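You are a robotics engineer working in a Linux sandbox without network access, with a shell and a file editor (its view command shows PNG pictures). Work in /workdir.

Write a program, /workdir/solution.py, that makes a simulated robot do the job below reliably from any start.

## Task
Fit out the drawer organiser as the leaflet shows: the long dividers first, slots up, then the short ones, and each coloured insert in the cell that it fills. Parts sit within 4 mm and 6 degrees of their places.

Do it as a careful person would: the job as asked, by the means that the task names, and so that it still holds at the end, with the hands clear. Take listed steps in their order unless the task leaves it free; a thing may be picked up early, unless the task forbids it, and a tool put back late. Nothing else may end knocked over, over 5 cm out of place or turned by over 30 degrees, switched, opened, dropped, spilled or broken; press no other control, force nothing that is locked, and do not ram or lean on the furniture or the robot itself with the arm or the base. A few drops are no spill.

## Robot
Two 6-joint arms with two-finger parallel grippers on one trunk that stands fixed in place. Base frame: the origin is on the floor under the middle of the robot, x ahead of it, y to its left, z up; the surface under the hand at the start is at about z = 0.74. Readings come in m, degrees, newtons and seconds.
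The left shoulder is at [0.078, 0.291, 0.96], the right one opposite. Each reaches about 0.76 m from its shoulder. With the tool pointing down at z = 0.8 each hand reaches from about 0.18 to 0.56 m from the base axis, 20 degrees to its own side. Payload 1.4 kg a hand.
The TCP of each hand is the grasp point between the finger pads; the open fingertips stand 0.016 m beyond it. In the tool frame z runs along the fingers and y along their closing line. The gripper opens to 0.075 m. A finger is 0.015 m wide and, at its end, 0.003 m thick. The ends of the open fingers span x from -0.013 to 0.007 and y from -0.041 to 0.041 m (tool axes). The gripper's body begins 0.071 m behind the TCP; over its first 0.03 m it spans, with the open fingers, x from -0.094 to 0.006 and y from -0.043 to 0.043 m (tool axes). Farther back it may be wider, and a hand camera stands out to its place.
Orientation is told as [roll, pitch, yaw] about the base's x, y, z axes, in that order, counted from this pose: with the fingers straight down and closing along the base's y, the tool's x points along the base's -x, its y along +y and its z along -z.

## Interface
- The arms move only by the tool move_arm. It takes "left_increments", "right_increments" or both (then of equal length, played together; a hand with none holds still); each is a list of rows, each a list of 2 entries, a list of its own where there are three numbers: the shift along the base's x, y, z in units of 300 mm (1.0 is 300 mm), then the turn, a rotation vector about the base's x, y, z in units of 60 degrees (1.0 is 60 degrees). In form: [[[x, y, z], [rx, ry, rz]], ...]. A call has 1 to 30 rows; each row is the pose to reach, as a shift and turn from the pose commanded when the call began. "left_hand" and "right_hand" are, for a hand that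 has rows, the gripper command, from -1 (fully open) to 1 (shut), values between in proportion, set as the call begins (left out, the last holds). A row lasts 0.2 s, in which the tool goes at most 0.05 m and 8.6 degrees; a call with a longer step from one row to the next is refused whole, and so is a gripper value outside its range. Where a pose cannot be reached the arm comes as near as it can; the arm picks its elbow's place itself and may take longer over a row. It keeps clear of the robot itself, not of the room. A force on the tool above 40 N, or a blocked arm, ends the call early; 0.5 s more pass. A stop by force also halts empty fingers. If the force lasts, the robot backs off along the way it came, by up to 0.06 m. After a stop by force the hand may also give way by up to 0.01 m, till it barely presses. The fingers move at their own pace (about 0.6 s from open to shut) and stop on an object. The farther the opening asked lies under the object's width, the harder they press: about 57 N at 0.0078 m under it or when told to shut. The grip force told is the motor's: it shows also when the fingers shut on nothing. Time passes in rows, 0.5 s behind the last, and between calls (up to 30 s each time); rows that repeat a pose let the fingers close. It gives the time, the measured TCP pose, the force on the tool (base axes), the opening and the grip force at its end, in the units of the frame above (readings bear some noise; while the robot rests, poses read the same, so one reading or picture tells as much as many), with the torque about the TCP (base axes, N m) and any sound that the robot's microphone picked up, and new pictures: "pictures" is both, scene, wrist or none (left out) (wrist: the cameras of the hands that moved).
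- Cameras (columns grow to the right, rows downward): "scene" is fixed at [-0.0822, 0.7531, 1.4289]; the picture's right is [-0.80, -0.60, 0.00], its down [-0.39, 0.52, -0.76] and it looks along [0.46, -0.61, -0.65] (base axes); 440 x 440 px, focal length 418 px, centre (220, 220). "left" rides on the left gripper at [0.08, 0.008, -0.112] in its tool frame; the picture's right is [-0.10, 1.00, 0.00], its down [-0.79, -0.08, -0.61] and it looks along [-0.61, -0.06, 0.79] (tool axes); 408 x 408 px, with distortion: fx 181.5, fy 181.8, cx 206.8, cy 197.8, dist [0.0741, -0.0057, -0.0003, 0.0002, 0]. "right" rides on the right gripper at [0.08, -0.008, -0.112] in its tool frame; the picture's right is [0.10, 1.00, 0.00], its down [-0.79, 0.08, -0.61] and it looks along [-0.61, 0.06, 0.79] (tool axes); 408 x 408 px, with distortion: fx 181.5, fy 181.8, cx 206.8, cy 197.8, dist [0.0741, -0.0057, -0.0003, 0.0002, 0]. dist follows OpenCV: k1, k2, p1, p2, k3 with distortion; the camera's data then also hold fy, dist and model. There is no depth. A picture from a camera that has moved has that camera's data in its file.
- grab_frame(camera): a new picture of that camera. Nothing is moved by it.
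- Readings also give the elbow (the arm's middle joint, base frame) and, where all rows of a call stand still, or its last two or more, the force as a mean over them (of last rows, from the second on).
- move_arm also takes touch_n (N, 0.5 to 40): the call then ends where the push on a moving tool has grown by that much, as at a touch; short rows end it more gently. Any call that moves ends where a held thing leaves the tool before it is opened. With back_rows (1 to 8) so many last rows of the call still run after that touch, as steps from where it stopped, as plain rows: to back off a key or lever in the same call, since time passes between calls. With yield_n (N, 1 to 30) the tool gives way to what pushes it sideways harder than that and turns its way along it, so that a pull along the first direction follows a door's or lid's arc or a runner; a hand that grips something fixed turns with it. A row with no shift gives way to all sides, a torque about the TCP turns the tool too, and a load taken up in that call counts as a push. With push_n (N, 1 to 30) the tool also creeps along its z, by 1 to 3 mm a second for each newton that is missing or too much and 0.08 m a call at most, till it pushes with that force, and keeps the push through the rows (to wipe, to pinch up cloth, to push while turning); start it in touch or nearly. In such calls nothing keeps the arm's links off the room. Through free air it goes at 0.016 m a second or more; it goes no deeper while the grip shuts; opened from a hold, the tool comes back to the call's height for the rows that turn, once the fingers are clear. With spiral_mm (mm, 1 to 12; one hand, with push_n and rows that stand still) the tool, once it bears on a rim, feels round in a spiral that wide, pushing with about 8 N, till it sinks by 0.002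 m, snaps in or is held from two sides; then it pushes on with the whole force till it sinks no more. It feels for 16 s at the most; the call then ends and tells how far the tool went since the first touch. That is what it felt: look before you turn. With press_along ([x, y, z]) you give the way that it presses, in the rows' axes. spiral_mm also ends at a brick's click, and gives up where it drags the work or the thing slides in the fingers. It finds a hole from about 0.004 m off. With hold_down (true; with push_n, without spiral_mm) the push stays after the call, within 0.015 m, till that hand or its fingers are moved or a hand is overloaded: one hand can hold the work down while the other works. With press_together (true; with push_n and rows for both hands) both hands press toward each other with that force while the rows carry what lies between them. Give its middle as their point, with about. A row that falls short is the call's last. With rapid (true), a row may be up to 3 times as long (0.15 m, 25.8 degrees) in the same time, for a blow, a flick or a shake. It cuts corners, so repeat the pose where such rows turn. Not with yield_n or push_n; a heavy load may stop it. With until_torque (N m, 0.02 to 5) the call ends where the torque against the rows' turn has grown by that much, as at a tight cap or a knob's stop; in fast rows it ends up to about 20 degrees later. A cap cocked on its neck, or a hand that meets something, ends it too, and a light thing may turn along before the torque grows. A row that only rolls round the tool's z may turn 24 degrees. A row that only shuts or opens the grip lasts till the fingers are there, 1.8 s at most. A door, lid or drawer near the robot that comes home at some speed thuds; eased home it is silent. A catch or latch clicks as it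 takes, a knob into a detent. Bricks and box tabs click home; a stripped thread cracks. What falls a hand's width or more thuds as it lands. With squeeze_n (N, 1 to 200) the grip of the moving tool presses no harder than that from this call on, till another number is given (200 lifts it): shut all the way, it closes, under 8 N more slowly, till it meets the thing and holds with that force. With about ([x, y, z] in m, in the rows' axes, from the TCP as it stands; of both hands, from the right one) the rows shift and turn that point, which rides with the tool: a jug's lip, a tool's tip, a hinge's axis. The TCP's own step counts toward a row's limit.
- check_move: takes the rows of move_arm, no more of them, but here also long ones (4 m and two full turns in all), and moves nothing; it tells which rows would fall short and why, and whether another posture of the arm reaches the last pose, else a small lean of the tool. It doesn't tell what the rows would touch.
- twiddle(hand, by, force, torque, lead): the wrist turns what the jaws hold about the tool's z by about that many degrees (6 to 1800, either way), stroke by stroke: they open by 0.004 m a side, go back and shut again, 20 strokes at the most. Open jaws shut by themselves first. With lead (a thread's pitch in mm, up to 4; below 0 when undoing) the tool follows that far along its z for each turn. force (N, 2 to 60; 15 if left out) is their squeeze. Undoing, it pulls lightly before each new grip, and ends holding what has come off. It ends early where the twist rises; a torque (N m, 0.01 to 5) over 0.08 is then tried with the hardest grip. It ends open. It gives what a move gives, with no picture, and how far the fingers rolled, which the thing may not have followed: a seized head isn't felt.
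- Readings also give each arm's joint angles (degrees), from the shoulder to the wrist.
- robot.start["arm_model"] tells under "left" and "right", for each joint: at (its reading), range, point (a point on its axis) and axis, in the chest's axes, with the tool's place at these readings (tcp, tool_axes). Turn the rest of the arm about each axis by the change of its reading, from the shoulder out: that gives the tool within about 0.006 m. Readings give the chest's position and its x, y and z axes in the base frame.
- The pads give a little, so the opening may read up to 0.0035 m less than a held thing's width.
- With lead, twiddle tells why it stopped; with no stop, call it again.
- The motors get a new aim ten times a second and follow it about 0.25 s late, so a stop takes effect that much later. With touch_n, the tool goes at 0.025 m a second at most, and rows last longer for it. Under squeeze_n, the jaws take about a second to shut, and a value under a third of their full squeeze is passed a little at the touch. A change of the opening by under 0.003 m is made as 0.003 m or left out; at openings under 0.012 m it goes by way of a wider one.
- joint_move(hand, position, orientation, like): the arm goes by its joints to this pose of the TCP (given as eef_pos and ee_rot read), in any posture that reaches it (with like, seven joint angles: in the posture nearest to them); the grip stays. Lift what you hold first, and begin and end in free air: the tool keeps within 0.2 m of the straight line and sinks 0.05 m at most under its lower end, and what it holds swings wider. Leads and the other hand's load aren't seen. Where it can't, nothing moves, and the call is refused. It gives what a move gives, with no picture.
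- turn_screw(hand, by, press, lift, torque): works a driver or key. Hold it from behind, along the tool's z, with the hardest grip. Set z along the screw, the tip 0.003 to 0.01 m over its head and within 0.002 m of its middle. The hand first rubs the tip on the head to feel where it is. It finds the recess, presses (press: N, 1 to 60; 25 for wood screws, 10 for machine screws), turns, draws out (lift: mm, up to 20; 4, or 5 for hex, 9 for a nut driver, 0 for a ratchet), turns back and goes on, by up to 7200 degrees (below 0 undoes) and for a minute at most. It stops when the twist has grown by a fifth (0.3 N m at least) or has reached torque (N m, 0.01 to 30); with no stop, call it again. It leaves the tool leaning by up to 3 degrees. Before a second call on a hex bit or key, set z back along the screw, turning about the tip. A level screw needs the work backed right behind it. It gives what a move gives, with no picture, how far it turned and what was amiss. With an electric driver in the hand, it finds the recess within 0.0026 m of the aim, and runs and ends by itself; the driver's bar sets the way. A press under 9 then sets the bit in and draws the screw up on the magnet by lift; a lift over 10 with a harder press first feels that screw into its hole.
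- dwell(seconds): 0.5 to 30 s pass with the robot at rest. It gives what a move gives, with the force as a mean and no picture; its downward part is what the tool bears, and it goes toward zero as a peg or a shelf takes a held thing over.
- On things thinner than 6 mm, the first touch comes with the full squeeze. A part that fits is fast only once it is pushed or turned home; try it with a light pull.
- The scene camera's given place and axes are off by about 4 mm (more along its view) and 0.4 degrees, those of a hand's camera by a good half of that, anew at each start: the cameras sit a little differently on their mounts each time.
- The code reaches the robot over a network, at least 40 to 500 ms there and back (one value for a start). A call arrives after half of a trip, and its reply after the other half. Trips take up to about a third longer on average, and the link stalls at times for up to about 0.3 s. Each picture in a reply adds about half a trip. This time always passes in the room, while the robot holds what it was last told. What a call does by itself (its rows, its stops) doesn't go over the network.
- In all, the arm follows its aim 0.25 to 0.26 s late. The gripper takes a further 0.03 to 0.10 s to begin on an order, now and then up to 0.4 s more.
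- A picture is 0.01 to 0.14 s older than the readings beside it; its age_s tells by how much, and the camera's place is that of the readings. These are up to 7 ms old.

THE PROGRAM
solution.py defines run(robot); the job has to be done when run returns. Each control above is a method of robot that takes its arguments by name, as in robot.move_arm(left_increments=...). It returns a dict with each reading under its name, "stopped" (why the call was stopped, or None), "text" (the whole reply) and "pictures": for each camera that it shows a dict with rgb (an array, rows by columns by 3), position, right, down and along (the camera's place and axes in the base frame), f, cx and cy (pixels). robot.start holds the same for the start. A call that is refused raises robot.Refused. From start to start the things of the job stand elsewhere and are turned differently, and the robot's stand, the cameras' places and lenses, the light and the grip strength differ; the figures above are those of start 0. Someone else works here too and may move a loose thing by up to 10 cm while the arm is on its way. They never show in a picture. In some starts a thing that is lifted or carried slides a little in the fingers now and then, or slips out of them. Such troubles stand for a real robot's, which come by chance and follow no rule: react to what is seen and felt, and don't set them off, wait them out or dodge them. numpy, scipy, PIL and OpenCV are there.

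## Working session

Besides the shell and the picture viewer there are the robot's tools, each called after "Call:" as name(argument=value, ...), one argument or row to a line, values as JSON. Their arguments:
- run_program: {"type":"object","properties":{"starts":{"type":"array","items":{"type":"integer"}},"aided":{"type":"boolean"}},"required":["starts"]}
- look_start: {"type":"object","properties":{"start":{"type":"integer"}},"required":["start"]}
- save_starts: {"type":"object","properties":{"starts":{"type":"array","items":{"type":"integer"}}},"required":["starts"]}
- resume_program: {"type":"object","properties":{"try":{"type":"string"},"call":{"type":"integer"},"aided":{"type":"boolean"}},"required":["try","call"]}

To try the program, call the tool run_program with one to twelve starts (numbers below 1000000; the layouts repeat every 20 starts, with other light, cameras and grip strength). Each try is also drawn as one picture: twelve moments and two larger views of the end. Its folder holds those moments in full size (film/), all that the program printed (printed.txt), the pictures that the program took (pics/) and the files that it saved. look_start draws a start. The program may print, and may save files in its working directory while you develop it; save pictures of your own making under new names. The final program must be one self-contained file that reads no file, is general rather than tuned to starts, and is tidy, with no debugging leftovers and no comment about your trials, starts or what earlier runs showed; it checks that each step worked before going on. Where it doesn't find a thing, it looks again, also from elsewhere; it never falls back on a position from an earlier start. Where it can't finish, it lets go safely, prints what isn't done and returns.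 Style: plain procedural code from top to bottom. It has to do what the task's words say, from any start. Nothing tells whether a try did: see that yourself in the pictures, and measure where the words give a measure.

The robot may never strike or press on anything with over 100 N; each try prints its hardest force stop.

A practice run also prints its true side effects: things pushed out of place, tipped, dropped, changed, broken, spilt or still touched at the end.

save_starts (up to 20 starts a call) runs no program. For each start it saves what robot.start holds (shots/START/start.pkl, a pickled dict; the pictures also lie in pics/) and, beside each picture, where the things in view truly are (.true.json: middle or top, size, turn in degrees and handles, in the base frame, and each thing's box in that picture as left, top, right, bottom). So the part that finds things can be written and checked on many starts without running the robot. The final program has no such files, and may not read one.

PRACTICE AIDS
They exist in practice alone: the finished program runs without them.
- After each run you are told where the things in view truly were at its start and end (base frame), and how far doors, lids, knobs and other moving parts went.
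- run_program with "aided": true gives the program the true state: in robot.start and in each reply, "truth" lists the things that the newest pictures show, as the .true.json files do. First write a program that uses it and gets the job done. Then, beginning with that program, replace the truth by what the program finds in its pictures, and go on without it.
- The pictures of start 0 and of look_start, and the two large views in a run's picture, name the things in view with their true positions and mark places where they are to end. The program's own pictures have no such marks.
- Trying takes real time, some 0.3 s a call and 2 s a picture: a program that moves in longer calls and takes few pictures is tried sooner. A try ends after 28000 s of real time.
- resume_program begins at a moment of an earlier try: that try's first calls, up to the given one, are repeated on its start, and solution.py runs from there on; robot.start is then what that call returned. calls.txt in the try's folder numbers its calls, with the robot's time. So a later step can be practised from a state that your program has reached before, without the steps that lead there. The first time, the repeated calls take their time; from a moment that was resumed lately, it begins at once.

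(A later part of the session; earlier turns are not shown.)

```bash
    rays /= length(rays)[:, None]
    known = [(thing, invert(view.camera) @ pose_of(w, thing)) for thing in w.things if is_found(thing)]
    depth = nearest_hit([(pose, thing.shape) for thing, pose in known], rays).reshape(size)
    shaded = hidden(2 * rays, carry(invert(view.camera), view.other_arm[0]), view.other_arm[1]).reshape(size)
    colour = view.colours[part.shape.colour]
    credit = 1 if part.name in INSERTS else 0.3 * np.isinf(depth)

    explained = np.zeros((len(SLANTS), *size), np.uint8)
    for thing, pose in known:
        edges = visible_edges(w, view, [thing], pose)
        for pixel, normal in zip(project(lens, carry(pose, edges.points)), edges.normals):
            ends = np.round(pixel + np.outer((-3, 3), normal[::-1] * [1, -1])).astype(int).tolist()
            for layer in np.flatnonzero(np.abs(np.cos(SLANTS) * normal[0] + np.sin(SLANTS) * normal[1]) > 0.9):
                cv2.line(explained[layer], *ends, 1, 3)
    slopes = [cv2.Sobel(view.rgb, -1, *order) / (4 * (view.rgb.mean(2, keepdims=True) + 40)) for order in ((1, 0), (0, 1))]
    lines = []
    for slant, old in zip(SLANTS, explained):
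        across, along = (length(np.cos(a) * slopes[0] + np.sin(a) * slopes[1]) for a in (slant, slant + np.pi / 2))
        strength = np.maximum(across - 2 * along, 0) ** 2
        lines.append(strength / (strength + 0.08 ** 2) * (1 - old) * cv2.dilate(colour, np.ones((5, 5))) * view.free)
    return SimpleNamespace(view=view, depth=np.where(shaded | (view.free < 1), 0, depth),
                           colour=credit * colour - (1 - colour), lines=np.array(lines, np.float32))


def likeness(sights, part, poses, blur):
    """How well the outline of the part's box at each pose suits the clues, give or take this many pixels."""
    box = corners(part) - 0.001 * np.sign(corners(part))
    sides = [(a, b - a) for a in box for b in box if np.count_nonzero(b - a) == 1 and (b - a).sum() > 0.02]
    points, steps = np.concatenate([[(a + t * side, 0.001 * side / length(side))
                                     for t in np.linspace(0.1, 0.9, 1 + round(length(side) / 0.035))]
                                    for a, side in sides]).swapaxes(0, 1).astype(np.float32)
    total = np.zeros(len(poses))
    for clue in sights:
        wide = np.array([cv2.dilate(layer, np.ones((blur + 1, blur + 1))) for layer in clue.lines])
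        worth = np.array([cv2.GaussianBlur(layer, (0, 0), blur / 2) - cv2.blur(layer, (41, 41)) for layer in wide])
        worth += 0.5 * cv2.GaussianBlur(clue.colour.astype(np.float32), (0, 0), blur / 2)
        for first in range(0, len(poses), 5000):
            at = (invert(clue.view.camera) @ poses[first:first + 5000]).astype(np.float32)
            seen = carry(at, points)
            pixels = project(clue.view.lens, seen)
            way = project(clue.view.lens, carry(at, points + steps)) - pixels
            slant = np.round(np.arctan2(way[..., 0], -way[..., 1]) / SLANTS[1]).astype(int) % len(SLANTS)
            x, y = np.moveaxis(np.clip(np.round(pixels), 0, len(clue.depth) - 1).astype(int), -1, 0)
            total[first:first + 5000] += np.where(length(seen) < clue.depth[y, x] + 0.004, worth[slant, y, x], -0.05).mean(1)
    return total


def likely_poses(w, sights, part, centre):
    """Strew poses in which the part might lie, let the best climb, and return a few unlike ones."""
    count, half = 100000, part.shape.bounds[1]
    wobble = w.random.normal(size=(count, 3)) * w.random.choice([0, 0.1, 0.4], (count, 1))
    faces = CUBE_TURNS[np.abs(CUBE_TURNS[:, 2, :3]) @ half < 0.05]
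    poses = turn("z", w.random.uniform(-180, 180, count)) @ from_twist(np.c_[0 * wobble, wobble]) @ w.random.choice(faces, count)
    poses[:, :2, 3] = centre[:2] + w.random.normal(size=(count, 2)) * w.random.choice([0.03, 0.06, 0.12], (count, 1))
    poses[:, 2, 3] = TABLE + np.abs(poses[:, 2, :3]) @ half + w.random.choice([0, 0.009, 0.009, 0.025, 0.058], count)
    stride = np.r_[np.maximum(1, half / 0.05), [1 / np.delete(half, axis).max() for axis in range(3)]]
    for blur, keep in ((8, 1500), (4, 300), (2, 60)):
        scores = likeness(sights, part, poses, blur)
        poses = poses[np.argsort(-scores)[:keep]]
        for _ in range(6):
            draws = w.random.normal(size=(12000 // keep, keep, 6)) * (w.random.random((12000 // keep, keep, 6)) < 0.5)
            tried = np.concatenate([poses[None], poses @ from_twist(0.0008 * blur * stride * draws)])
            scores = likeness(sights, part, tried.reshape(-1, 4, 4), blur).reshape(-1, keep)
            poses = tried[scores.argmax(0), range(keep)]
    chosen = []
    for pose in poses[np.argsort(-scores.max(0))]:
        box = carry(pose, corners(part))
        if all(length(box[:, None] - carry(other, corners(part))).min(1).max() > 0.012 for other in chosen):
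            chosen.append(pose)
    return chosen[:4]


def fit_views(w, views, part, pose):
    """Lay a part's edges on several pictures in turn; returns the merit, the number of good views and the pose."""
    for doubt in (doubt_about(spread(4, 5 * 0.03 / np.maximum(0.03, part.shape.bounds[1, [1, 0, 0]]))), doubt_about(spread(1, 1))):
        merit, good = 0, 0
        for view in views:
            put(w, part, pose, 0)
            match = match_edges(w, view, [part], invert(view.camera) @ pose, doubt + doubt_about(spread(0.7, 0.2)))
            if match:
                merit, good = merit + match.merit, good + (match.quality > 0.45)
            if match and match.quality > 0.35:
                pose, doubt = view.camera @ match.pose, np.linalg.inv(np.linalg.inv(doubt) + 0.3 * match.information)
    put(w, part, None, 0)
    return merit, good, pose


def pin_down(w, sights, part, centre):
    """The pose of a part that lies anyhow near this place, or None."""
    half, solids = part.shape.bounds[1], surroundings(w)
    alike = CUBE_TURNS[np.abs(np.abs(CUBE_TURNS[:, :3, :3]) @ half - half).max(1) < 0.006]
    fits = [fit_views(w, [clue.view for clue in sights], part, pose @ way)
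            for pose in likely_poses(w, sights, part, centre) for way in alike]
    fits = [(merit, pose) for merit, good, pose in fits if good >= 2 and box_gap(part_balls(part, pose), solids) > -0.005]
    return max(fits, key=lambda fit: fit[0])[1] if fits else None


def hunt(w, part):
    """Look for a lost part around its last place, then farther and farther from it."""
    for reach in (0, 0.04, 0.1, 0.15, 0.2):
        centre, sights = np.r_[part.last[:2, 3] + w.random.normal(0, reach, 2), TABLE + 0.03], []
        near = near_hand(shift(*centre))
        for hand in (near, near, near, OTHER[near]):
            put(w, part, shift(*centre) @ turn("z", heading(part.last)), 0)
            try:
                view = go_and_see(w, hand, [part], nearest=0.24)
            finally:
                put(w, part, None, 0)
            if view:
                for thing in (w.case, w.rack):
                    keep_track(w, view, thing)
                sights.append(clues(w, view, part))
        pose = pin_down(w, sights, part, centre) if len(sights) > 1 else None
        if pose is not None:
            put(w, part, pose, doubt_about(spread(2, 2 * 0.03 / np.maximum(0.03, part.shape.bounds[1, [1, 0, 0]]))))
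            part.votes = 0
            return
    raise Trouble(f"the {part.name} part cannot be found")


E
cat > src/h_plan.py <<'E'
# ---------------------------------------------------------------- choosing grips

BACK_OFF = shift(z=-0.045)
LIFT = shift(z=0.078)
TILTS = (-48, -40, -32, -24, -14, 0, 14, 26)
SPARE = 0.02
HANDOVER_COST = 4
PULLS = (0, 0.03, 0.04, 0.05, 0.06, 0.08, 0.1, 0.125, 0.15)


def widths(part, grips):
    """How far the jaws stand apart in these grips: across the whole part, or across one wall."""
    closing = grips[..., :3, 1]
    wall = INSERT["wall"] if part.name in INSERTS else CASE["outer"][0] - CASE["inner"][0]
    central = np.abs((grips[..., :3, 3] * closing).sum(-1)) < 0.012
    return np.where(central, 2 * part.shape.bounds[1][np.abs(closing).argmax(-1)], wall / 1000)


def open_for(part, grips, spare=SPARE):
    return np.minimum(widths(part, grips) + spare, 0.075)


def grips_at(part, spots, tilts):
    """Tool poses that come down each spot's z and close along its y, as far as the hand stays off the part."""
    grips = np.array([spot @ turn("z", flip) @ turn("y", tilt) @ DOWN for spot in spots for flip in (0, 180) for tilt in tilts])
    return grips[box_gap(hand_balls(grips, open_for(part, grips)), [(np.eye(4), part.shape.hull)]) > -0.001]


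def stations(part, top_only):
    """Places along a divider, away from its ends and its slots."""
    slots = SHORT_PLACES if part.name == "long" else () if top_only else LONG_PLACES
    return [along / 1000 for along in range(-150, 151, 15)
            if abs(along) < DIVIDER[part.name] - 15 and all(abs(along - slot) > 12 for slot in slots)]


def usual_grips(part):
    """Tool poses in a part's frame that pinch its top edge."""
    if part.name in INSERTS:
        half = np.array(INSERTS[part.name][0]) / 1000 - INSERT["wall"] / 2000
        spots = [turn("z", 90 * wall) @ shift(along * (half[wall % 2] - 0.014), half[1 - wall % 2], INSERT["height"] / 1000 - 0.002)
                 for wall in range(4) for along in (-0.8, 0, 0.8)]
    elif part.name == "case":
        half = np.add(CASE["outer"], CASE["inner"]) / 2000
        spots = [turn("z", 90 * wall) @ shift(along / 1000, half[1 - wall % 2], CASE["top"] / 1000 - 0.008)
                 for wall in range(4) for along in range(-75, 76, 15)]
    else:
        spots = [shift(along, 0, DIVIDER["height"] / 1000 - 0.016) for along in stations(part, True)]
    grips = grips_at(part, spots, TILTS)
    return grips[box_gap(hand_balls(grips, READY), [(np.eye(4), part.shape.hull)]) > 0.003]


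def odd_grips(part):
    """Grips for a part that has fallen: an insert's body, a divider's very edge, or both edges of one that lies flat."""
    half = part.shape.bounds[1]
    if part.name in INSERTS:
        spots = [turn("z", wall) @ turn("y", around) @ shift(z=out) for wall, across in ((0, half[1]), (90, half[0]))
                 for around in range(0, 360, 45) for out in (0.005, 0.022) if across < 0.034]
        return grips_at(part, spots, (-15, 0, 15))
    spots = [shift(along) @ turn("x", around) @ shift(z=out) for along in stations(part, False)
             for around, out in ((0, half[2]), (180, half[2]), (180, half[2] - 0.014), (90, 0.014), (-90, 0.014))]
    return grips_at(part, spots, (-30, -15, 0, 15))


def grip_cost(grips):
    """Grips near the middle and without much lean are the surest."""
    return (grips[..., 0, 3] ** 2 + grips[..., 1, 3] ** 2) / 0.075 ** 2 + (lean(grips @ DOWN) / 45) ** 2


def effort(w, hand, poses, solids, openings, least=0.0):
    """A cost for having the tool at each pose; endless where it can't be there."""
    q = motors(w, hand, poses)
    room, cost = room_in_joints(q), np.full(poses.shape[:-2], np.inf)
    reached = room > 1
    own = arm_balls(w, hand, q[reached], np.broadcast_to(openings, room.shape)[reached])
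    gap = np.min([box_gap(some(own, HAND), solids), box_gap(some(own, LINKS), solids), ball_gap(some(own, HAND), some(own, UPPER))], 0)
    near = np.where(gap > least - 0.003, 6 * np.exp(np.minimum(least - gap, 0.003) / 0.002), np.inf)
    shunned = np.exp(-(length(q[reached][:, None] - w.arms[hand].shunned) / 12) ** 2).sum(1)
    cost[reached] = 3 * np.exp((6 - room[reached]) / 4) + near + 8 * shunned
    return cost


def pick_costs(w, hand, part, grips):
    poses, solids = pose_of(w, part) @ grips, surroundings(w, but=[part])
    costs = [np.max([effort(w, hand, at, solids, open_for(part, grips, spare)) for at in (poses @ BACK_OFF, poses, LIFT @ poses)], 0)
             for spare in (SPARE, SPARE / 2)]
    return np.minimum(costs[0], costs[1] + 3)


def place_costs(w, hand, part, grips, goal):
    poses = shift(z=0.005 * (part.name in INSERTS)) @ pose_of(w, w.case) @ goal @ grips
    solids, openings = surroundings(w, but=[part]), open_for(part, grips, 0.012)
    return np.max([effort(w, hand, at, solids, openings) for at in (LIFT @ poses, poses, poses @ BACK_OFF)], 0) + grip_cost(grips)


def meeting_places(w):
    """Poses in front of the robot at which a part may change hands: some about upright, the others anyhow."""
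    def draw(low, high):
        return w.random.uniform(low, high, 200)
    upright = (shift(draw(0.3, 0.46), draw(-0.1, 0.1), draw(0.88, 0.95)) @ turn("z", draw(-180, 180))
               @ turn("y", draw(-1, 1) ** 3 * 30) @ turn("x", draw(-1, 1) ** 3 * 30))
    anyhow = (shift(draw(0.34, 0.5), draw(-0.1, 0.1), draw(0.88, 1.0)) @ turn("z", draw(-180, 180))
              @ turn("y", draw(-1, 1) ** 3 * 90) @ turn("x", draw(-180, 180)))
    return np.concatenate([upright, anyhow])


def hold_costs(w, hand, part, places, grips):
    solids = w.furniture + [(shift(z=0.08), np.array([TABLE_TOP]))]
    poses, openings = places[:, None] @ grips, open_for(part, grips)
    cost = np.maximum(*(effort(w, hand, at, solids, openings, least=0.013) for at in (poses, poses @ BACK_OFF)))
    cost += (lean(places)[:, None] / 120) ** 2
    return np.where(box_gap(part_balls(part, places), solids)[:, None] > 0.015, cost, np.inf).astype(np.float32)


def pair_costs(part, first, second):
    """A cost for two hands to hold one part at once, and to come and go."""
    def gaps(a, b):
        others = hand_balls(b, open_for(part, second))
        return np.array([ball_gap(hand_balls(grip, opening), others) for grip, opening in zip(a, open_for(part, first))])
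    gap = np.min([gaps(first, second), gaps(first @ BACK_OFF, second), gaps(first, second @ BACK_OFF)], 0)
    return np.where(gap > 0.008, 2 * np.exp((0.008 - gap) / 0.008), np.inf).astype(np.float32)


def handover_table(w, part):
    if part.name not in w.tables:
        grips, places = usual_grips(part), meeting_places(w)
        w.tables[part.name] = SimpleNamespace(grips=grips, places=places, pairs=pair_costs(part, grips, grips),
                                              hold={hand: hold_costs(w, hand, part, places, grips) for hand in HANDS})
    return w.tables[part.name]


def plan_route(w, part, goal):
    """The least costs to bring a part to a goal with up to two handovers: for each hand and grip, and on taking it over."""
    table = handover_table(w, part)
    direct = {hand: place_costs(w, hand, part, table.grips, goal) for hand in HANDS}
    costs = direct
    for _ in range(2):
        takers = {hand: (table.hold[hand] + costs[hand] + 0.3 * grip_cost(table.grips) + HANDOVER_COST).astype(np.float32)
                  for hand in HANDS}
        costs = {hand: np.min([direct[hand]] + [hold + (table.pairs + taker).min(1) for hold, taker
                                                in zip(table.hold[hand], takers[OTHER[hand]]) if taker.min() < 50], 0)
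                 for hand in HANDS}
    return SimpleNamespace(goal=goal, costs=costs, takers=takers)


def handover_costs(w, hand, part, grips, route):
    """For each of these grips, each meeting place and each grip of the other hand, the cost from there on."""
    table = handover_table(w, part)
    return (hold_costs(w, hand, part, table.places, grips).T[:, :, None] + pair_costs(part, grips, table.grips)[:, None]
            + route.takers[OTHER[hand]])


def plan_pick(w, part, route):
    """The cost, the hand and the grip for the best way to take a part up."""
    ways, grips = [], handover_table(w, part).grips
    for hand in HANDS:
        costs = pick_costs(w, hand, part, grips) + 0.5 * grip_cost(grips) + route.costs[hand]
        ways.append((costs.min(), hand, grips[costs.argmin()]))
    for hand in HANDS if min(way[0] for way in ways) > 20 else ():
        grips = odd_grips(part)
        costs = pick_costs(w, hand, part, grips) + (grips[:, 0, 3] / 0.05) ** 2 + 4
        grips, costs = grips[np.argsort(costs)[:40]], np.sort(costs)[:40]
        costs += np.minimum(place_costs(w, hand, part, grips, route.goal), handover_costs(w, hand, part, grips, route).min((1, 2)))
        ways.append((costs.min(), hand, grips[costs.argmin()]))
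    return min(ways, key=lambda way: way[0])


def plan_onward(w, part, route):
    """For a held part: the cost from here on, and the place and the other hand's grip if it should change hands."""
    table, giver, taker = handover_table(w, part), part.parent, OTHER[part.parent]
    held = invert(within(w, part, giver))
    direct, costs = place_costs(w, giver, part, held[None], route.goal)[0], handover_costs(w, giver, part, held[None], route)[0]
    for index in np.argsort(costs, axis=None)[:1500]:
        place, taken = np.unravel_index(index, costs.shape)
        if not costs[place, taken] < direct:
            break
        both = table.places[place] @ np.array([[held, table.grips[taken]]] * 3)
        both[1, 0], both[2, 1] = both[1, 0] @ BACK_OFF, both[2, 1] @ BACK_OFF
        if all(ball_gap(arm_balls(w, giver, motors(w, giver, both[:, 0]), open_for(part, held), truly),
                        arm_balls(w, taker, motors(w, taker, both[:, 1]), READY, truly)).min() > 0.008 for truly in (True, False)):
            return costs[place, taken], (table.places[place], table.grips[taken])
    return direct, None


def plan_drag(w, step):
    """The cost, the hand and the grip for the best way to drag the case by this much."""
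    grips, before = usual_grips(w.case), pose_of(w, w.case)
    after, riders = shift(*step) @ before, [w.case] + children(w, w.case)
    off_line = length(np.cross(grips[:, :3, 3] * [1, 1, 0] @ before[:3, :3].T, step / length(step)))
    solids = surroundings(w, but=riders) + [(after @ within(w, part, w.case), part.shape.hull) for part in riders[1:]]
    costs = np.array([pick_costs(w, hand, w.case, grips) + (off_line / 0.03) ** 2 + (lean(grips @ DOWN) / 30) ** 2
                      + sum(effort(w, hand, at, solids, READY) for at in (after @ grips, after @ grips @ BACK_OFF)) for hand in HANDS])
    hand, grip = np.unravel_index(costs.argmin(), costs.shape)
    return costs.min(), HANDS[hand], grips[grip]


def plan_pull(w, seats):
    """How far the case has to come toward the robot for the hands to reach all these seats."""
    home, worst = w.case.pose, []
    for pull in PULLS:
        w.case.pose = shift(-pull) @ home
        worst.append(max(min(place_costs(w, hand, part, handover_table(w, part).grips, seat.goals[0]).min()
                             for hand in HANDS for part in w.kinds[seat.kind][:1]) for seat in seats))
        if worst[-1] < (1.7 if pull else 4):
            break
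    w.case.pose = home
    return PULLS[np.argmin(worst)]


E
cat > src/i_work.py <<'E'
# ---------------------------------------------------------------- handling the parts

DEPTH = (CASE["top"] - CASE["floor"]) / 1000


def lose(w, part):
    forget(w, part)
    raise Trouble(f"the {part.name} part is not where it should be")


def grips_it(w, hand, part):
    width = widths(part, invert(within(w, part, hand)))
    return max(0.4 * width, width - 0.006) < w.arms[hand].opening < width + 0.003


def check_hold(w, part):
    if not grips_it(w, part.parent, part):
        lose(w, part)


def study(w, view, part, suspect=False):
    """Learn from the things that stand still, then see whether the part is where it should be."""
    view.shows = {thing.name: keep_track(w, view, thing, but=part) for thing in (w.case, w.rack) if thing is not part}
    return keep_track(w, view, part, suspect=suspect or is_held(part) and part.parent != view.hand)


def take(w, hand, part, grip):
    """Shut a hand on a part."""
    solids = surroundings(w, but=[part])
    spare = next((spare for spare in (SPARE, 0.75 * SPARE)
                  if box_gap(hand_balls(pose_of(w, part) @ grip, open_for(part, grip, spare)), solids) > 0), SPARE / 2)
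    set_jaws(w, hand, max(open_for(part, grip, spare), spare + 0.006))
    for _ in range(4):
        aim = pose_of(w, part) @ grip
        travel(w, hand, motors(w, hand, aim @ BACK_OFF))
        view = snap(w, hand)
        if not study(w, view, part, suspect=True) and not is_held(part):
            lose(w, part)
        if part.name in INSERTS and part.votes < 10:
            check_direction(w, view, part)
        if tip_miss(pose_of(w, part) @ grip, aim) > 0.03:
            raise Trouble(f"the {part.name} part has moved")
        if tip_miss(pose_of(w, part) @ grip, aim) < 0.005:
            break
    settle(w, hand, pose_of(w, part) @ grip @ shift(z=-0.032), 0.2 * spare, tries=4)
    for _ in range(3):
        settle(w, hand, pose_of(w, part) @ grip, 0.002, tries=3)
        study(w, snap(w, hand), part)
        if tip_miss(pose_of(w, hand), pose_of(w, part) @ grip) < 0.0035:
            break
    else:
        shun(w, hand)
        raise Trouble(f"the {hand} hand does not get to the {part.name} part")
    set_jaws(w, hand, 0, squeeze=20 if part.name in INSERTS and widths(part, grip) > 0.01 else 200)
    if not grips_it(w, hand, part):
        shun(w, hand)
        raise Trouble(f"the {hand} hand missed the {part.name} part")


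def now_held(w, hand, part, grip):
    """The pads have turned the part flat between them; along them it is where it was seen."""
    slid = to_twist(invert(grip) @ invert(within(w, part, hand))) * [1, 0, 1, 0, 1, 0]
    grip = grip @ from_twist(slid)
    put(w, part, invert(grip), doubt_about(spread([1.5, 0.8, 1.5], [0.7, 1, 0.7]), grip), hand)


def let_go(w, hand, spare=SPARE):
    relax(w, hand)
    set_jaws(w, hand, max(w.arms[hand].opening, 0.005) + spare)
    w.arms[hand].leads = LEADS.copy()
    glide(w, hand, pose_of(w, hand) @ BACK_OFF)


def pick(w, hand, part, grip):
    take(w, hand, part, grip)
    if part.origin is None:
        part.origin = pose_of(w, part)
    above = LIFT @ pose_of(w, hand)
    now_held(w, hand, part, grip)
    glide(w, hand, above)
    check_hold(w, part)
    study(w, snap(w, hand), part)


def inspect(w, part, keep_off=()):
    """The other hand looks at a held part from the side."""
    for _ in range(3):
        view = go_and_see(w, OTHER[part.parent], [part, w.case] if len(keep_off) else [part], keep_off)
        check_hold(w, part)
        if view and study(w, view, part):
            if part.name not in INSERTS:
                check_direction(w, view, part)
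            return True
        if view:
            loosen(w, part, 2 * leeway(w, part))
    return False


def hand_over(w, part, place, grip):
    giver, taker = part.parent, OTHER[part.parent]
    travel(w, giver, motors(w, giver, place @ invert(within(w, part, giver))))
    inspect(w, part)
    study(w, snap(w, giver), part)
    take(w, taker, part, grip)
    now_held(w, taker, part, grip)
    let_go(w, giver)
    check_hold(w, part)


def cocked(part, corner, degrees, inset):
    """The pose that tips a part onto one of its lower corners, this far in from where that corner belongs."""
    foot, (x, y) = shift(*corners(part)[corner]), CORNERS[corner]
    return shift(-x * inset, -y * inset) @ foot @ turn("y", x * degrees) @ turn("x", -y * degrees) @ invert(foot)


def lower(w, part, goal):
    """Set a held part into its seat: a divider straight down, an insert with one corner first."""
    hand, feet, insert = part.parent, corners(part)[:4], part.name in INSERTS
    bottom, near_enough, tolerance = (0.002, 0.008, 0.003) if insert else (-0.002, 0.003, np.array([0.0019, 0.0014]))
    eyes, tried = [hand], np.zeros(4)

    def tool(height, tip=np.eye(4)):
        return shift(z=height) @ pose_of(w, w.case) @ goal @ tip @ invert(within(w, part, hand))

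    def offsets(tip=np.eye(4)):
        return carry(invert(goal) @ within(w, part, w.case), feet) - carry(tip, feet)

    def look():
        check_hold(w, part)
        views = [snap(w, eye) for eye in eyes]
        for view in views:
            study(w, view, part)
        if not any(view.shows["case"] for view in views):
            lose(w, w.case)

    def best_corner():
        ways = [(corner, degrees) for corner in range(4) for degrees in (8, 5, 0)]
        poses = np.array([tool(DEPTH, cocked(part, corner, degrees, 0)) for corner, degrees in ways])
        costs = effort(w, hand, poses, surroundings(w, but=[part]), READY) + [tried[corner] + (8 - degrees) / 3 for corner, degrees in ways]
        corner, degrees = ways[costs.argmin()]
        tried[corner] += 0.5
        return [cocked(part, corner, *shape) for shape in ((degrees, degrees / 3000), (degrees, -degrees / 3500), (0, -degrees / 4000))]

    def lined_up(tip, slack):
        for heights in ((0.021, 0.014), (0.009, 0.004)):
            for height in heights:
                nudge(w, hand, tool(DEPTH + height, tip))
            look()
        return (np.abs(offsets(tip)[:, :2]) < tolerance + slack).all()

    def goes_in(tips):
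        glide(w, hand, shift(z=DEPTH - (0.0045 if insert else 0.01) - offsets(tips[0])[:, 2].mean()) @ pose_of(w, hand), pace=0.1)
        if insert:
            glide(w, hand, tool(DEPTH - 0.0045, tips[1]), tool(DEPTH - 0.014, tips[2]), pace=0.1)
        look()
        if offsets()[:, 2].max() > DEPTH - 0.003:
            return False
        for extra in (0, 0.006, 0.014):
            glide(w, hand, tool(bottom - extra), pace=0.2)
            if offsets()[:, 2].max() < near_enough:
                break
        look()
        return offsets()[:, 2].max() < near_enough + 0.001

    for attempt in range(6):
        tips = best_corner() if insert else [np.eye(4)]
        postures = motors(w, hand, np.array([tool(LIFT[2, 3], tips[0]), tool(DEPTH, tips[0]), tool(0)]))
        if attempt == 0 or insert:
            travel(w, hand, postures[0])
        if attempt % 2 == 0 or insert:
            eyes = [hand, OTHER[hand]] if inspect(w, part, keep_off=postures[1:]) else [hand]
        if lined_up(tips[0], 0.0002 * attempt) and goes_in(tips):
            break
        glide(w, hand, shift(z=LIFT[2, 3] - offsets()[:, 2].min()) @ pose_of(w, hand), pace=0.3)
    else:
        shun(w, hand)
        raise Trouble(f"the {part.name} part does not go in")
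    seated = doubt_about(spread(1, 1) if insert else spread([0.6, 0.25, 0.2], [0.4, 0.1, 0.1]))
    put(w, part, goal, seated, w.case)
    loosen(w, w.case, 0.05 * leeway(w, w.case))
    let_go(w, hand, 0.011)
    study(w, snap(w, eyes[-1]), part, suspect=True)
    if sits_at(w, part, goal):
        put(w, part, goal, seated, w.case)


def set_down(w, part):
    """Put a held part on a free spot near the place that it came from."""
    hand, count = part.parent, 400
    places = shift(*w.random.normal(0, 0.035, (2, count)), 0) @ part.origin @ turn("z", w.random.uniform(-180, 180, count))
    solids, tools = surroundings(w, but=[part]), places @ invert(within(w, part, hand))
    costs = np.max([effort(w, hand, at, solids, READY) for at in (LIFT @ tools, tools, tools @ BACK_OFF)], 0)
    costs += length(places[:, :3, 3] - part.origin[:3, 3]) / 0.02
    costs[box_gap(part_balls(part, shift(z=0.01) @ places), solids) < 0.008] = np.inf
    if not np.isfinite(costs.min()):
        raise Trouble(f"no room to put the {part.name} part down")
    travel(w, hand, motors(w, hand, LIFT @ tools[costs.argmin()]))
    glide(w, hand, shift(z=-0.008) @ tools[costs.argmin()], pace=0.2)
    hand_down(w, part, None, leeway(w, part))
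    let_go(w, hand)


def bring(w, part, route):
    """Take a part from where it is to its goal in the case."""
    if not is_held(part):
        cost, hand, grip = plan_pick(w, part, route)
        if not np.isfinite(cost):
            lose(w, part)
        pick(w, hand, part, grip)
    if part.name not in INSERTS and part.votes < 5:
        inspect(w, part)
    for _ in range(4):
        cost, handover = plan_onward(w, part, route)
        if not np.isfinite(cost):
            break
        if handover is None:
            return lower(w, part, route.goal)
        hand_over(w, part, *handover)
    set_down(w, part)
    raise Trouble(f"no way to bring the {part.name} part to its place")


def drag_case(w, step):
    """Pinch a wall of the case and slide it over the table."""
    cost, hand, grip = plan_drag(w, step)
    if not np.isfinite(cost):
        raise Trouble("no way to take hold of the case")
    take(w, hand, w.case, grip)
    arm, start, before = w.arms[hand], pose_of(w, hand), pose_of(w, w.case)
    goal, extra = motors(w, hand, shift(*step) @ start), np.zeros(6)
    try:
        for _ in range(8):
            follow(w, hand, [goal + extra], pace=0.2)
            if (start[:3, 3] + step - pose_of(w, hand)[:3, 3]) @ step / length(step) < 0.004:
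                break
            extra = np.clip(extra + 0.7 * (goal - arm.q), -7, 7)
    finally:
        gone = (pose_of(w, hand) - start)[:3, 3] * [1, 1, 0]
        w.dragged += gone
        w.case.pose = shift(*gone) @ w.case.pose
        loosen(w, w.case, leeway(w, w.case))
    let_go(w, hand)
    study(w, snap(w, hand), w.case)
    for _ in range(2):
        view = go_and_see(w, hand, [w.case])
        if view:
            study(w, view, w.case)
    w.dragged += (pose_of(w, w.case) - before)[:3, 3] * [1, 1, 0] - gone
    travel(w, hand, HOME)


# ---------------------------------------------------------------- the job

def sits_at(w, part, goal):
    return (is_found(part) and is_found(w.case) and not is_held(part)
            and np.abs(carry(within(w, part, w.case) - goal, corners(part))).max() < 0.004)


def occupant(w, seat):
    """The part that sits in a seat, or None."""
    return next((part for part in w.kinds[seat.kind] for goal in seat.goals if sits_at(w, part, goal)), None)


def open_seats(w):
    return [seat for seat in w.seats if occupant(w, seat) is None]


def choose(w, seats):
    """The part and the route for the next seat, so that the others of its kind can be filled easily too."""
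    loose = [part for part in w.things if any(part.name == seat.kind for seat in seats)
             and not any(part is occupant(w, seat) for seat in w.seats)]
    urgent = [part for part in loose if is_held(part)] or [part for part in loose if part.origin is not None]
    seats = sorted(seats, key=lambda seat: (seat.kind not in [part.name for part in urgent], seat.tries))
    seats = [seat for seat in seats if seat.kind == seats[0].kind]
    parts = [part for part in loose if part.name == seats[0].kind]
    routes = [[plan_route(w, parts[0], goal) for goal in seat.goals] for seat in seats]
    if urgent and is_held(urgent[0]):
        costs = [[plan_onward(w, urgent[0], route)[0] + 3 * seat.tries for route in ways] for seat, ways in zip(seats, routes)]
        seat, way = np.unravel_index(np.argmin(costs), np.shape(costs))
        return seats[seat], urgent[0], routes[seat][way]
    costs = np.minimum([[[plan_pick(w, part, route)[0] for route in ways] for part in parts] for ways in routes], 200)
    matching = linear_sum_assignment(costs.min(2))[1]
    seat = next((seat for seat, i in enumerate(matching) if parts[i].origin is not None and costs[seat, i].min() < 60), 0)
    return seats[seat], parts[matching[seat]], routes[seat][costs[seat, matching[seat]].argmin()]


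def fill_next(w):
    """Fill one seat of the first stage that isn't complete."""
    seats = open_seats(w)
    if not any(is_held(part) for part in w.things):
        pull = plan_pull(w, seats)
        if pull:
            drag_case(w, np.array([-pull, 0, 0]))
    seats = [seat for seat in seats if seat.stage == seats[0].stage]
    for part in w.things:
        if is_held(part) and not any(part.name == seat.kind for seat in seats):
            set_down(w, part)
    seat, part, route = choose(w, seats)
    seat.tries += 1
    bring(w, part, route)


def clear_hands(w):
    """Lift what a hand holds out of the way, and take each empty hand home."""
    for part in w.things:
        if is_held(part) and not grips_it(w, part.parent, part):
            forget(w, part)
    for hand in sorted(HANDS, key=lambda hand: len(children(w, hand))):
        for part in children(w, hand):
            rise = TABLE + 0.085 - carry(pose_of(w, part), corners(part))[:, 2].min()
            if rise > 0:
                glide(w, hand, shift(z=rise) @ pose_of(w, hand))
        if not children(w, hand):
            if clearance(w, hand, w.arms[hand].q) < 0.015:
                let_go(w, hand, 0.011 * (w.arms[hand].opening < 0.012))
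            travel(w, hand, HOME)
            set_jaws(w, hand, READY)


def take_stock(w):
    """Make sure of the case and the rack, and find again whatever is lost."""
    for thing in (w.case, w.rack):
        if is_found(thing):
            hand = near_hand(pose_of(w, thing))
            view = go_and_see(w, hand, [thing], nearest=0.2) if not children(w, hand) else None
            if view and keep_track(w, view, thing) is False:
                forget(w, thing)
    search(w, HANDS, [w.case, w.rack])
    for part in w.dividers + w.inserts:
        if not is_found(part):
            hunt(w, part)


def run(robot):
    w = new_world(robot)
    mishaps, upset = 0, True
    while mishaps < 25:
        try:
            if upset:
                clear_hands(w)
                (take_stock if w.surveyed else survey)(w)
                upset = False
            elif open_seats(w):
                fill_next(w)
            elif length(w.dragged) > 0.02:
                drag_case(w, -w.dragged)
            else:
                break
        except (Trouble, robot.Refused) as trouble:
            print(trouble)
            mishaps, upset = mishaps + 1, True
    clear_hands(w)
    print([occupant(w, seat) is not None for seat in w.seats])
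E
python3 - <<'E'
def sub(f,a,b,n=1):
    s=open(f).read();assert a in s,(f,a);open(f,'w').write(s.replace(a,b,n))
f='dev_common.py'
sub(f,"def __init__(s,r): s.r=r;s.start=r.start;s.take(r.start)","def __init__(s,r): s.r=r;s.start=r.start;s.Refused=r.Refused;s.take(r.start)")
sub(f,"        DEV.truth.update(T);DEV.new=T","""        for k,v in T.items():
            o=DEV.truth.get(k)
            if o and len(v)==1 and 'divider' not in k.replace('divider board','') and length(np.subtract(v[0]['centre'],o[0]['centre']))>.008 and not any(t.name in k and (t.origin is not None) for t in DEV.w.inserts): say('MOVED',k,o[0]['centre'],o[0]['yaw'],v[0]['centre'],v[0]['yaw'])
        DEV.truth.update(T);DEV.new=T""")
sub(f,"memo={id(w.robot):None,id(w.reply):None}","memo={id(w.robot):None}")
sub(f,"""def learn(w,hand,thing,match):
    p0=sight(w,hand,thing)[0];_learn(w,hand,thing,match)""","""def learn(w,view,thing,match):
    hand=view.hand;p0=sight(w,hand,thing)[0];_learn(w,view,thing,match)""")
f='dev_run.py'
sub(f,"say('DRAGGED',w.pulled)","say('DRAGGED',-w.dragged[0],w.dragged)")
s=open(f).read();a=s.index("wrap('recover'");b=s.index("_run=run")
open(f,'w').write(s[:a]+'''def print(*a):
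    if isinstance(a[0],Exception): say('TROUBLE',str(a[0])[:130]);DEV.low=None
    else: say('PRINT',*a)
NAMES={'long':'long divider','short':'short divider',**{c:c+' insert' for c in INSERTS}}
def _found(r,w,p):
    P=pose_of(w,p);t=min(DEV.truth.get(NAMES[p.name],[]),key=lambda x:length(P[:3,3]-x['centre']),default=None)
    say('FOUND',nm(p),P[:3,3].round(3)*1e3,'hd %.0f lean %.0f'%(heading(P),lean(P)),'off %.0f'%(1e3*length(P[:3,3]-t['centre'])),t['yaw'],t['tilt'])
wrap('hunt',before=lambda w,p:say('HUNT',nm(p),p.last[:3,3]*1e3),after=_found)
wrap('set_down',before=lambda w,p:say('SETDOWN',nm(p)))
'''+s[b:])
f='summ.py'
sub(f,"        elif a[0]=='NOT': ns+=1","""        elif a[0] in('MOVED','FOUND','SETDOWN'): out.append('{%s}@%s'%(re.sub(' +',' ',t)[:90],n))
        elif a[0]=='NOT': ns+=1""")
f='t8.py'
open(f,'w').write('''from t7 import *
Z=np.zeros((6,6))
def sim(w,part,route):
    c,h,g=plan_pick(w,part,route)
    if not np.isfinite(c): return 'NO PICK'
    out='%.1f %s %s'%(c,h[0],gdesc(g));put(w,part,invert(g),Z,h)
    for k in range(4):
        c,r=plan_onward(w,part,route)
        if r is None:
            if not np.isfinite(c): out+=' STUCK'
            break
        h=OTHER[h];g=r[1];put(w,part,invert(g),Z,h);out+=' >%s %s'%(h[0],gdesc(g))
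    return out
def whole(w):
    d=plan_pull(w,w.seats);w.case.pose=shift(-d)@w.case.pose;out=[]
    w.seats=[s for s in w.seats if is_found(w.kinds[s.kind][0])]
    while open_seats(w):
        seats=open_seats(w);seat,part,route=choose(w,[s for s in seats if s.stage==seats[0].stage])
        out.append(part.name[0]+':'+sim(w,part,route));put(w,part,route.goal,Z,w.case)
    return d,out
if __name__=='__main__':
  for s in map(int,sys.argv[1:]) if sys.argv[1:] else range(20):
    w=world(s);t0=time.time();d,out=whole(w);print(s,'pull',d,'%.0fs'%(time.time()-t0),' | '.join(out),flush=True)
''')
E
python3 build.py dev_common.py dev_run.py && (python3 t8.py 0 2 & python3 t8.py 6 10; wait)
```

```text
0 pull 0 15s l:0.1 l 0,0/0:0 | l:5.7 l -75,0/180:0 | s:0.2 l -30,0/0:0 | s:0.3 l -30,0/0:0 | s:9.8 l -60,0/180:0 >r 90,0/180:-48 >l -30,0/0:-14 | r:1.7 l -23,-21/90:-40 | b:2.2 r -12,22/0:-24 | y:1.0 r 0,31/180:-14 | g:0.6 r 0,22/180:0
6 pull 0.05 19s l:0.1 l 0,0/180:-14 | l:5.8 l -75,0/0:-48 >r 30,0/180:-24 | s:1.5 l -15,0/0:-40 | s:0.4 l -15,0/0:-14 | s:11.4 l 30,0/180:-14 >r -90,0/0:-48 >l 75,0/0:-14 | r:2.0 r 0,41/180:-40 | b:2.1 r 12,22/180:-48 | y:1.3 r -18,-31/0:-24 | g:0.9 r 0,-22/0:-14
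2 pull 0.06 16s l:5.8 l 75,0/180:-48 >r -45,0/0:-14 | l:2.8 l -60,0/0:-48 | s:5.9 l -75,0/0:-48 >r 45,0/0:13 | s:6.6 l -90,0/0:-48 >r 60,0/0:0 | s:6.6 l 60,0/180:-48 >r -15,0/0:-40 | r:0.9 r -23,0/-90:-14 | b:1.8 r -12,22/0:-40 | y:2.8 r 18,31/180:-48 | g:1.2 r -24,22/0:-24
10 pull 0.03 16s l:5.8 l 75,0/180:-48 >r -45,0/0:-14 | l:2.8 l -60,0/0:-48 | s:6.2 l -75,0/0:-48 >r 45,0/0:13 | s:7.2 l -90,0/0:-48 >r 45,0/0:0 | s:9.9 l 90,0/180:-48 >r -15,0/180:13 | r:0.8 r 23,0/89:-14 | b:1.6 r -12,-22/0:-40 | y:2.2 r 18,31/180:-48 | g:1.2 r -24,-22/0:-24
```

Call:
run_program(
  starts=[0,1,3,5,6,7],
  aided=true,
)

```text
start 0: the program ran to its end; ended at 3657 s after 1485 calls; force stops 0; side effects: none; picture: runs/019_start0/film.png
truly, at the start (base frame, m): bamboo case middle [0.383, 0.053, 0.769], turned -89.0 degrees; long divider middle [0.437, 0.495, 0.774], turned -9.0 degrees; long divider middle [0.429, 0.447, 0.774], turned 171.0 degrees; short divider middle [0.421, 0.4, 0.774], turned -9.0 degrees; short divider middle [0.413, 0.353, 0.774], turned -9.0 degrees; short divider middle [0.405, 0.305, 0.774], turned 171.0 degrees; red insert middle [0.388, -0.225, 0.783], turned -133.0 degrees; yellow insert middle [0.538, -0.366, 0.783], turned 140.0 degrees; green insert middle [0.381, -0.341, 0.783], turned 123.0 degrees; blue insert middle [0.565, -0.217, 0.78], turned 82.0 degrees; bin board middle [0.424, -0.25, 0.744], turned -92.0 degrees; divider board middle [0.421, 0.4, 0.752], turned -99.0 degrees; leaflet middle [0.722, 0.057, 0.873], turned -90.0 degrees
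truly, at the end (base frame, m): bamboo case middle [0.383, 0.053, 0.769], turned -89.0 degrees; long divider middle [0.402, 0.053, 0.773], turned -89.0 degrees; long divider middle [0.327, 0.052, 0.773], turned -89.0 degrees; short divider middle [0.383, 0.082, 0.773], turned 1.0 degrees; short divider middle [0.381, 0.153, 0.773], turned 1.0 degrees; short divider middle [0.384, -0.003, 0.773], turned 1.0 degrees; red insert middle [0.446, 0.182, 0.782], turned -89.0 degrees; yellow insert middle [0.364, 0.038, 0.782], turned -89.0 degrees; green insert middle [0.301, -0.057, 0.782], turned -90.0 degrees; blue insert middle [0.565, -0.217, 0.78], turned 82.0 degrees; bin board middle [0.424, -0.25, 0.744], turned -92.0 degrees; divider board middle [0.421, 0.4, 0.752], turned -99.0 degrees

start 1: the program ran to its end; ended at 654 s after 432 calls; force stops 0; side effects: none; picture: runs/019_start1/film.png
truly, at the start (base frame, m): bamboo case middle [0.466, -0.138, 0.769], turned -94.0 degrees; long divider middle [0.428, 0.293, 0.774], turned -5.0 degrees; long divider middle [0.423, 0.245, 0.774], turned 175.0 degrees; short divider middle [0.419, 0.198, 0.774], turned -5.0 degrees; short divider middle [0.415, 0.15, 0.774], turned -5.0 degrees; short divider middle [0.411, 0.102, 0.774], turned 175.0 degrees; red insert middle [0.376, -0.394, 0.783], turned 109.0 degrees; yellow insert middle [0.553, -0.573, 0.783], turned 104.0 degrees; green insert middle [0.417, -0.522, 0.783], turned -68.0 degrees; blue insert middle [0.488, -0.384, 0.783], turned -75.0 degrees; divider board middle [0.419, 0.198, 0.752], turned -95.0 degrees; bin board middle [0.444, -0.481, 0.744], turned -81.0 degrees
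truly, at the end (base frame, m): bamboo case middle [0.466, -0.138, 0.769], turned -94.0 degrees; long divider middle [0.41, -0.134, 0.773], turned -94.0 degrees; long divider middle [0.484, -0.14, 0.773], turned -94.0 degrees; short divider middle [0.473, -0.039, 0.773], turned -4.0 degrees; short divider middle [0.467, -0.109, 0.773], turned -4.0 degrees; short divider middle [0.461, -0.194, 0.773], turned -4.0 degrees; red insert middle [0.541, -0.013, 0.782], turned 86.0 degrees; yellow insert middle [0.447, -0.151, 0.782], turned -94.0 degrees; green insert middle [0.373, -0.239, 0.782], turned 86.0 degrees; blue insert middle [0.387, -0.069, 0.782], turned 86.0 degrees; divider board middle [0.419, 0.198, 0.752], turned -95.0 degrees; bin board middle [0.444, -0.481, 0.744], turned -81.0 degrees; leaflet middle [0.721, -0.145, 0.873], turned -93.0 degrees

start 3: the program ran to its end; ended at 879 s after 593 calls; force stops 0; side effects: none; picture: runs/019_start3/film.png
truly, at the start (base frame, m): bamboo case middle [0.414, -0.024, 0.769], turned -92.0 degrees; long divider middle [0.399, 0.408, 0.774], turned 7.0 degrees; long divider middle [0.405, 0.361, 0.774], turned -173.0 degrees; short divider middle [0.41, 0.313, 0.774], turned 7.0 degrees; short divider middle [0.416, 0.265, 0.774], turned 7.0 degrees; short divider middle [0.421, 0.218, 0.774], turned -173.0 degrees; red insert middle [0.407, -0.355, 0.783], turned -172.0 degrees; yellow insert middle [0.538, -0.363, 0.783], turned 46.0 degrees; green insert middle [0.288, -0.454, 0.778], turned -56.0 degrees; blue insert middle [0.512, -0.259, 0.783], turned -17.0 degrees; bin board middle [0.444, -0.374, 0.744], turned -80.0 degrees; divider board middle [0.41, 0.313, 0.752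], turned -83.0 degrees
truly, at the end (base frame, m): bamboo case middle [0.414, -0.024, 0.769], turned -92.0 degrees; long divider middle [0.359, -0.022, 0.773], turned -92.0 degrees; long divider middle [0.433, -0.024, 0.773], turned -92.0 degrees; short divider middle [0.417, 0.076, 0.773], turned -2.0 degrees; short divider middle [0.415, 0.005, 0.773], turned -2.0 degrees; short divider middle [0.413, -0.079, 0.773], turned -2.0 degrees; red insert middle [0.482, 0.102, 0.782], turned -92.0 degrees; yellow insert middle [0.395, -0.037, 0.782], turned 89.0 degrees; green insert middle [0.326, -0.127, 0.782], turned 87.0 degrees; blue insert middle [0.333, 0.042, 0.782], turned 88.0 degrees; divider board middle [0.41, 0.312, 0.752], turned -83.0 degrees; bin board middle [0.444, -0.374, 0.744], turned -80.0 degrees

start 5: the program ran to its end; ended at 1143 s after 649 calls; force stops 0; side effects: do bin green is still touched; picture: runs/019_start5/film.png
truly, at the start (base frame, m): bamboo case middle [0.428, -0.035, 0.769], turned 85.0 degrees; long divider middle [0.412, 0.406, 0.774], turned 7.0 degrees; long divider middle [0.417, 0.358, 0.774], turned -173.0 degrees; short divider middle [0.423, 0.31, 0.774], turned 7.0 degrees; short divider middle [0.428, 0.263, 0.774], turned 7.0 degrees; short divider middle [0.434, 0.215, 0.774], turned -173.0 degrees; red insert middle [0.475, -0.287, 0.783], turned 143.0 degrees; yellow insert middle [0.557, -0.427, 0.782], turned 135.0 degrees; green insert middle [0.29, -0.399, 0.782], turned 13.0 degrees; blue insert middle [0.453, -0.485, 0.781], turned 78.0 degrees; divider board middle [0.423, 0.31, 0.752], turned -83.0 degrees; bin board middle [0.425, -0.354, 0.744], turned -93.0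 degrees
truly, at the end (base frame, m): bamboo case middle [0.428, -0.035, 0.769], turned 85.0 degrees; long divider middle [0.409, -0.034, 0.773], turned 85.0 degrees; long divider middle [0.484, -0.041, 0.773], turned 85.0 degrees; short divider middle [0.433, 0.021, 0.773], turned 175.0 degrees; short divider middle [0.418, -0.135, 0.773], turned 175.0 degrees; short divider middle [0.425, -0.065, 0.773], turned 175.0 degrees; red insert middle [0.349, -0.157, 0.782], turned 84.0 degrees; yellow insert middle [0.448, -0.023, 0.782], turned -95.0 degrees; green insert middle [0.304, -0.455, 0.783], turned 1.0 degrees; blue insert middle [0.506, -0.107, 0.782], turned -96.0 degrees; bin board middle [0.425, -0.354, 0.744], turned -93.0 degrees; divider board middle [0.423, 0.309, 0.752], turned -84.0 degrees

start 6: the program ran to its end; ended at 1045 s after 685 calls; force stops 0; side effects: none; picture: runs/019_start6/film.png
truly, at the start (base frame, m): bamboo case middle [0.52, 0.041, 0.769], turned -174.0 degrees; long divider middle [0.512, 0.431, 0.774], turned 5.0 degrees; long divider middle [0.516, 0.383, 0.774], turned -175.0 degrees; short divider middle [0.521, 0.335, 0.774], turned 5.0 degrees; short divider middle [0.526, 0.287, 0.774], turned 5.0 degrees; short divider middle [0.53, 0.24, 0.774], turned -175.0 degrees; red insert middle [0.484, -0.229, 0.783], turned -95.0 degrees; yellow insert middle [0.62, -0.363, 0.783], turned -24.0 degrees; green insert middle [0.485, -0.374, 0.783], turned -98.0 degrees; blue insert middle [0.584, -0.219, 0.783], turned 125.0 degrees; divider board middle [0.521, 0.335, 0.752], turned -85.0 degrees; bin board middle [0.556, -0.294, 0.744], turned -76.0 degrees
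truly, at the end (base frame, m): bamboo case middle [0.517, 0.043, 0.769], turned -175.0 degrees; long divider middle [0.519, 0.023, 0.773], turned -175.0 degrees; long divider middle [0.512, 0.098, 0.773], turned -175.0 degrees; short divider middle [0.616, 0.051, 0.773], turned -85.0 degrees; short divider middle [0.546, 0.045, 0.773], turned -85.0 degrees; short divider middle [0.461, 0.037, 0.773], turned -85.0 degrees; red insert middle [0.652, -0.013, 0.782], turned -174.0 degrees; yellow insert middle [0.501, 0.058, 0.782], turned 5.0 degrees; green insert middle [0.403, 0.117, 0.782], turned 5.0 degrees; blue insert middle [0.573, 0.132, 0.782], turned -176.0 degrees; divider board middle [0.521, 0.336, 0.752], turned -85.0 degrees; bin board middle [0.556, -0.294, 0.744], turned -76.0 degrees

start 7: the program ran to its end; ended at 835 s after 491 calls; force stops 0; side effects: none; picture: runs/019_start7/film.png
truly, at the start (base frame, m): bamboo case middle [0.461, -0.054, 0.769], turned -172.0 degrees; long divider middle [0.485, 0.386, 0.774], turned -4.0 degrees; long divider middle [0.481, 0.338, 0.774], turned 176.0 degrees; short divider middle [0.478, 0.29, 0.774], turned -4.0 degrees; short divider middle [0.474, 0.242, 0.774], turned -4.0 degrees; short divider middle [0.471, 0.195, 0.774], turned 176.0 degrees; red insert middle [0.454, -0.261, 0.783], turned -166.0 degrees; yellow insert middle [0.57, -0.309, 0.783], turned 25.0 degrees; green insert middle [0.333, -0.36, 0.782], turned 43.0 degrees; blue insert middle [0.428, -0.424, 0.783], turned -152.0 degrees; bin board middle [0.473, -0.361, 0.744], turned -104.0 degrees; divider board middle [0.478, 0.29, 0.752], turned -94.0 degrees
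truly, at the end (base frame, m): bamboo case middle [0.461, -0.054, 0.769], turned -172.0 degrees; long divider middle [0.464, -0.073, 0.773], turned -172.0 degrees; long divider middle [0.453, 0.002, 0.773], turned -172.0 degrees; short divider middle [0.56, -0.04, 0.773], turned -82.0 degrees; short divider middle [0.49, -0.05, 0.773], turned -82.0 degrees; short divider middle [0.405, -0.062, 0.773], turned -82.0 degrees; red insert middle [0.596, -0.101, 0.782], turned -172.0 degrees; yellow insert middle [0.445, -0.038, 0.782], turned 7.0 degrees; green insert middle [0.344, 0.015, 0.782], turned 8.0 degrees; blue insert middle [0.512, 0.038, 0.782], turned -172.0 degrees; divider board middle [0.478, 0.291, 0.752], turned -94.0 degrees; bin board middle [0.473, -0.361, 0.744], turned -104.0 degrees
```

```bash
cd /workdir && python3 summ.py 019
```

```text
019_start0 > l1R l0L s3L s2L > > s4L rdL [blue is not where it should be]@275 [blue cannot be found]@325 {FOUND blue [ 575. -232. 771.] hd 172 lean 91 off 20 82.0 16}@1019 ywR gnR(2/2@1063) [blue is not where it should be]@1105 [blue cannot be found]@1144 [right was stopped: out of reach]@1193 [blue cannot be found]@1248 | 1485 calls, 3886s, ns0
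019_start1 l0L(3/2@38) > l1R s2L s3L > > s4R rdR beR ywR gnR | 432 calls, 797s, ns0
019_start3 l0L l1L s2L s3L > [s4R 5/4 short does not go in]@268 [s4R 6/5 short does not go in]@349 > > s4R(2/2@396) rdR beR ywR(2/1@505) gnR(2/1@550) | 593 calls, 1091s, ns0
019_start5 [left missed long part]@40 [left was stopped: stopped in row 5 (left hand): held thing left tool;]@43 > l0R(3/1@78) l1L > s3R [left was stopped: stopped in row 7 (left hand): held thing left tool;]@202 {FOUND short4 [427. 214. 774.] hd -174 lean 0 off 8 -174.0 0}@221 s4L(4/2@233) > s2R rdR(2/2@347) beR(5/3@403) ywR {MOVED green insert [0.29, -0.399, 0.782] 13.0 [0.303, -0.427, 0.783] 3.0}@534 {MOVED green insert [0.304, -0.428, 0.783] 3.0 [0.305, -0.447, 0.783] -5.0}@538 {MOVED green insert [0.305, -0.447, 0.783] -5.0 [0.304, -0.455, 0.783] 0.0}@539 [right was stopped: out of reach]@539 !!raise Trouble(f"the {hand} arm was stopped: {stop}") !!<run_path>.Trouble: the right arm was stopped: out of reach | 649 calls, 1319s, ns3
019_start6 {MOVED bamboo case [0.52, 0.041, 0.769] -174.0 [0.482, 0.036, 0.771] -175.0}@40 {MOVED bamboo case [0.482, 0.036, 0.771] -175.0 [0.467, 0.037, 0.769] -174.0}@41 drag59 [left was stopped: stopped in row 8 (left hand): held thing left tool;]@60 {FOUND long1 [523. 387. 774.] hd -174 lean 0 off 8 -175.0 0}@77 l1L(3/3@88) > [l0R 2/5 long does not go in]@236 l0R {MOVED bamboo case [0.461, 0.036, 0.769] -174.0 [0.454, 0.041, 0.769] -175.0}@282 l0L(3/3@283) s2L s3L > > s4L rdR(2/2@503) beR ywR gnR {MOVED bamboo case [0.454, 0.041, 0.769] -175.0 [0.49, 0.043, 0.769] -175.0}@668 {MOVED bamboo case [0.49, 0.043, 0.769] -175.0 [0.501, 0.042, 0.769] -175.0}@669 {MOVED bamboo case [0.501, 0.042, 0.769] -175.0 [0.517, 0.043, 0.769] -175.0}@672 drag-5 | 685 calls, 1305s, ns5
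019_start7 l1L > l0R [s3L 4/4 short does not go in]@216 s3L > s4R s2L rdR rdR beR ywR gnR | 491 calls, 1005s, ns2
```

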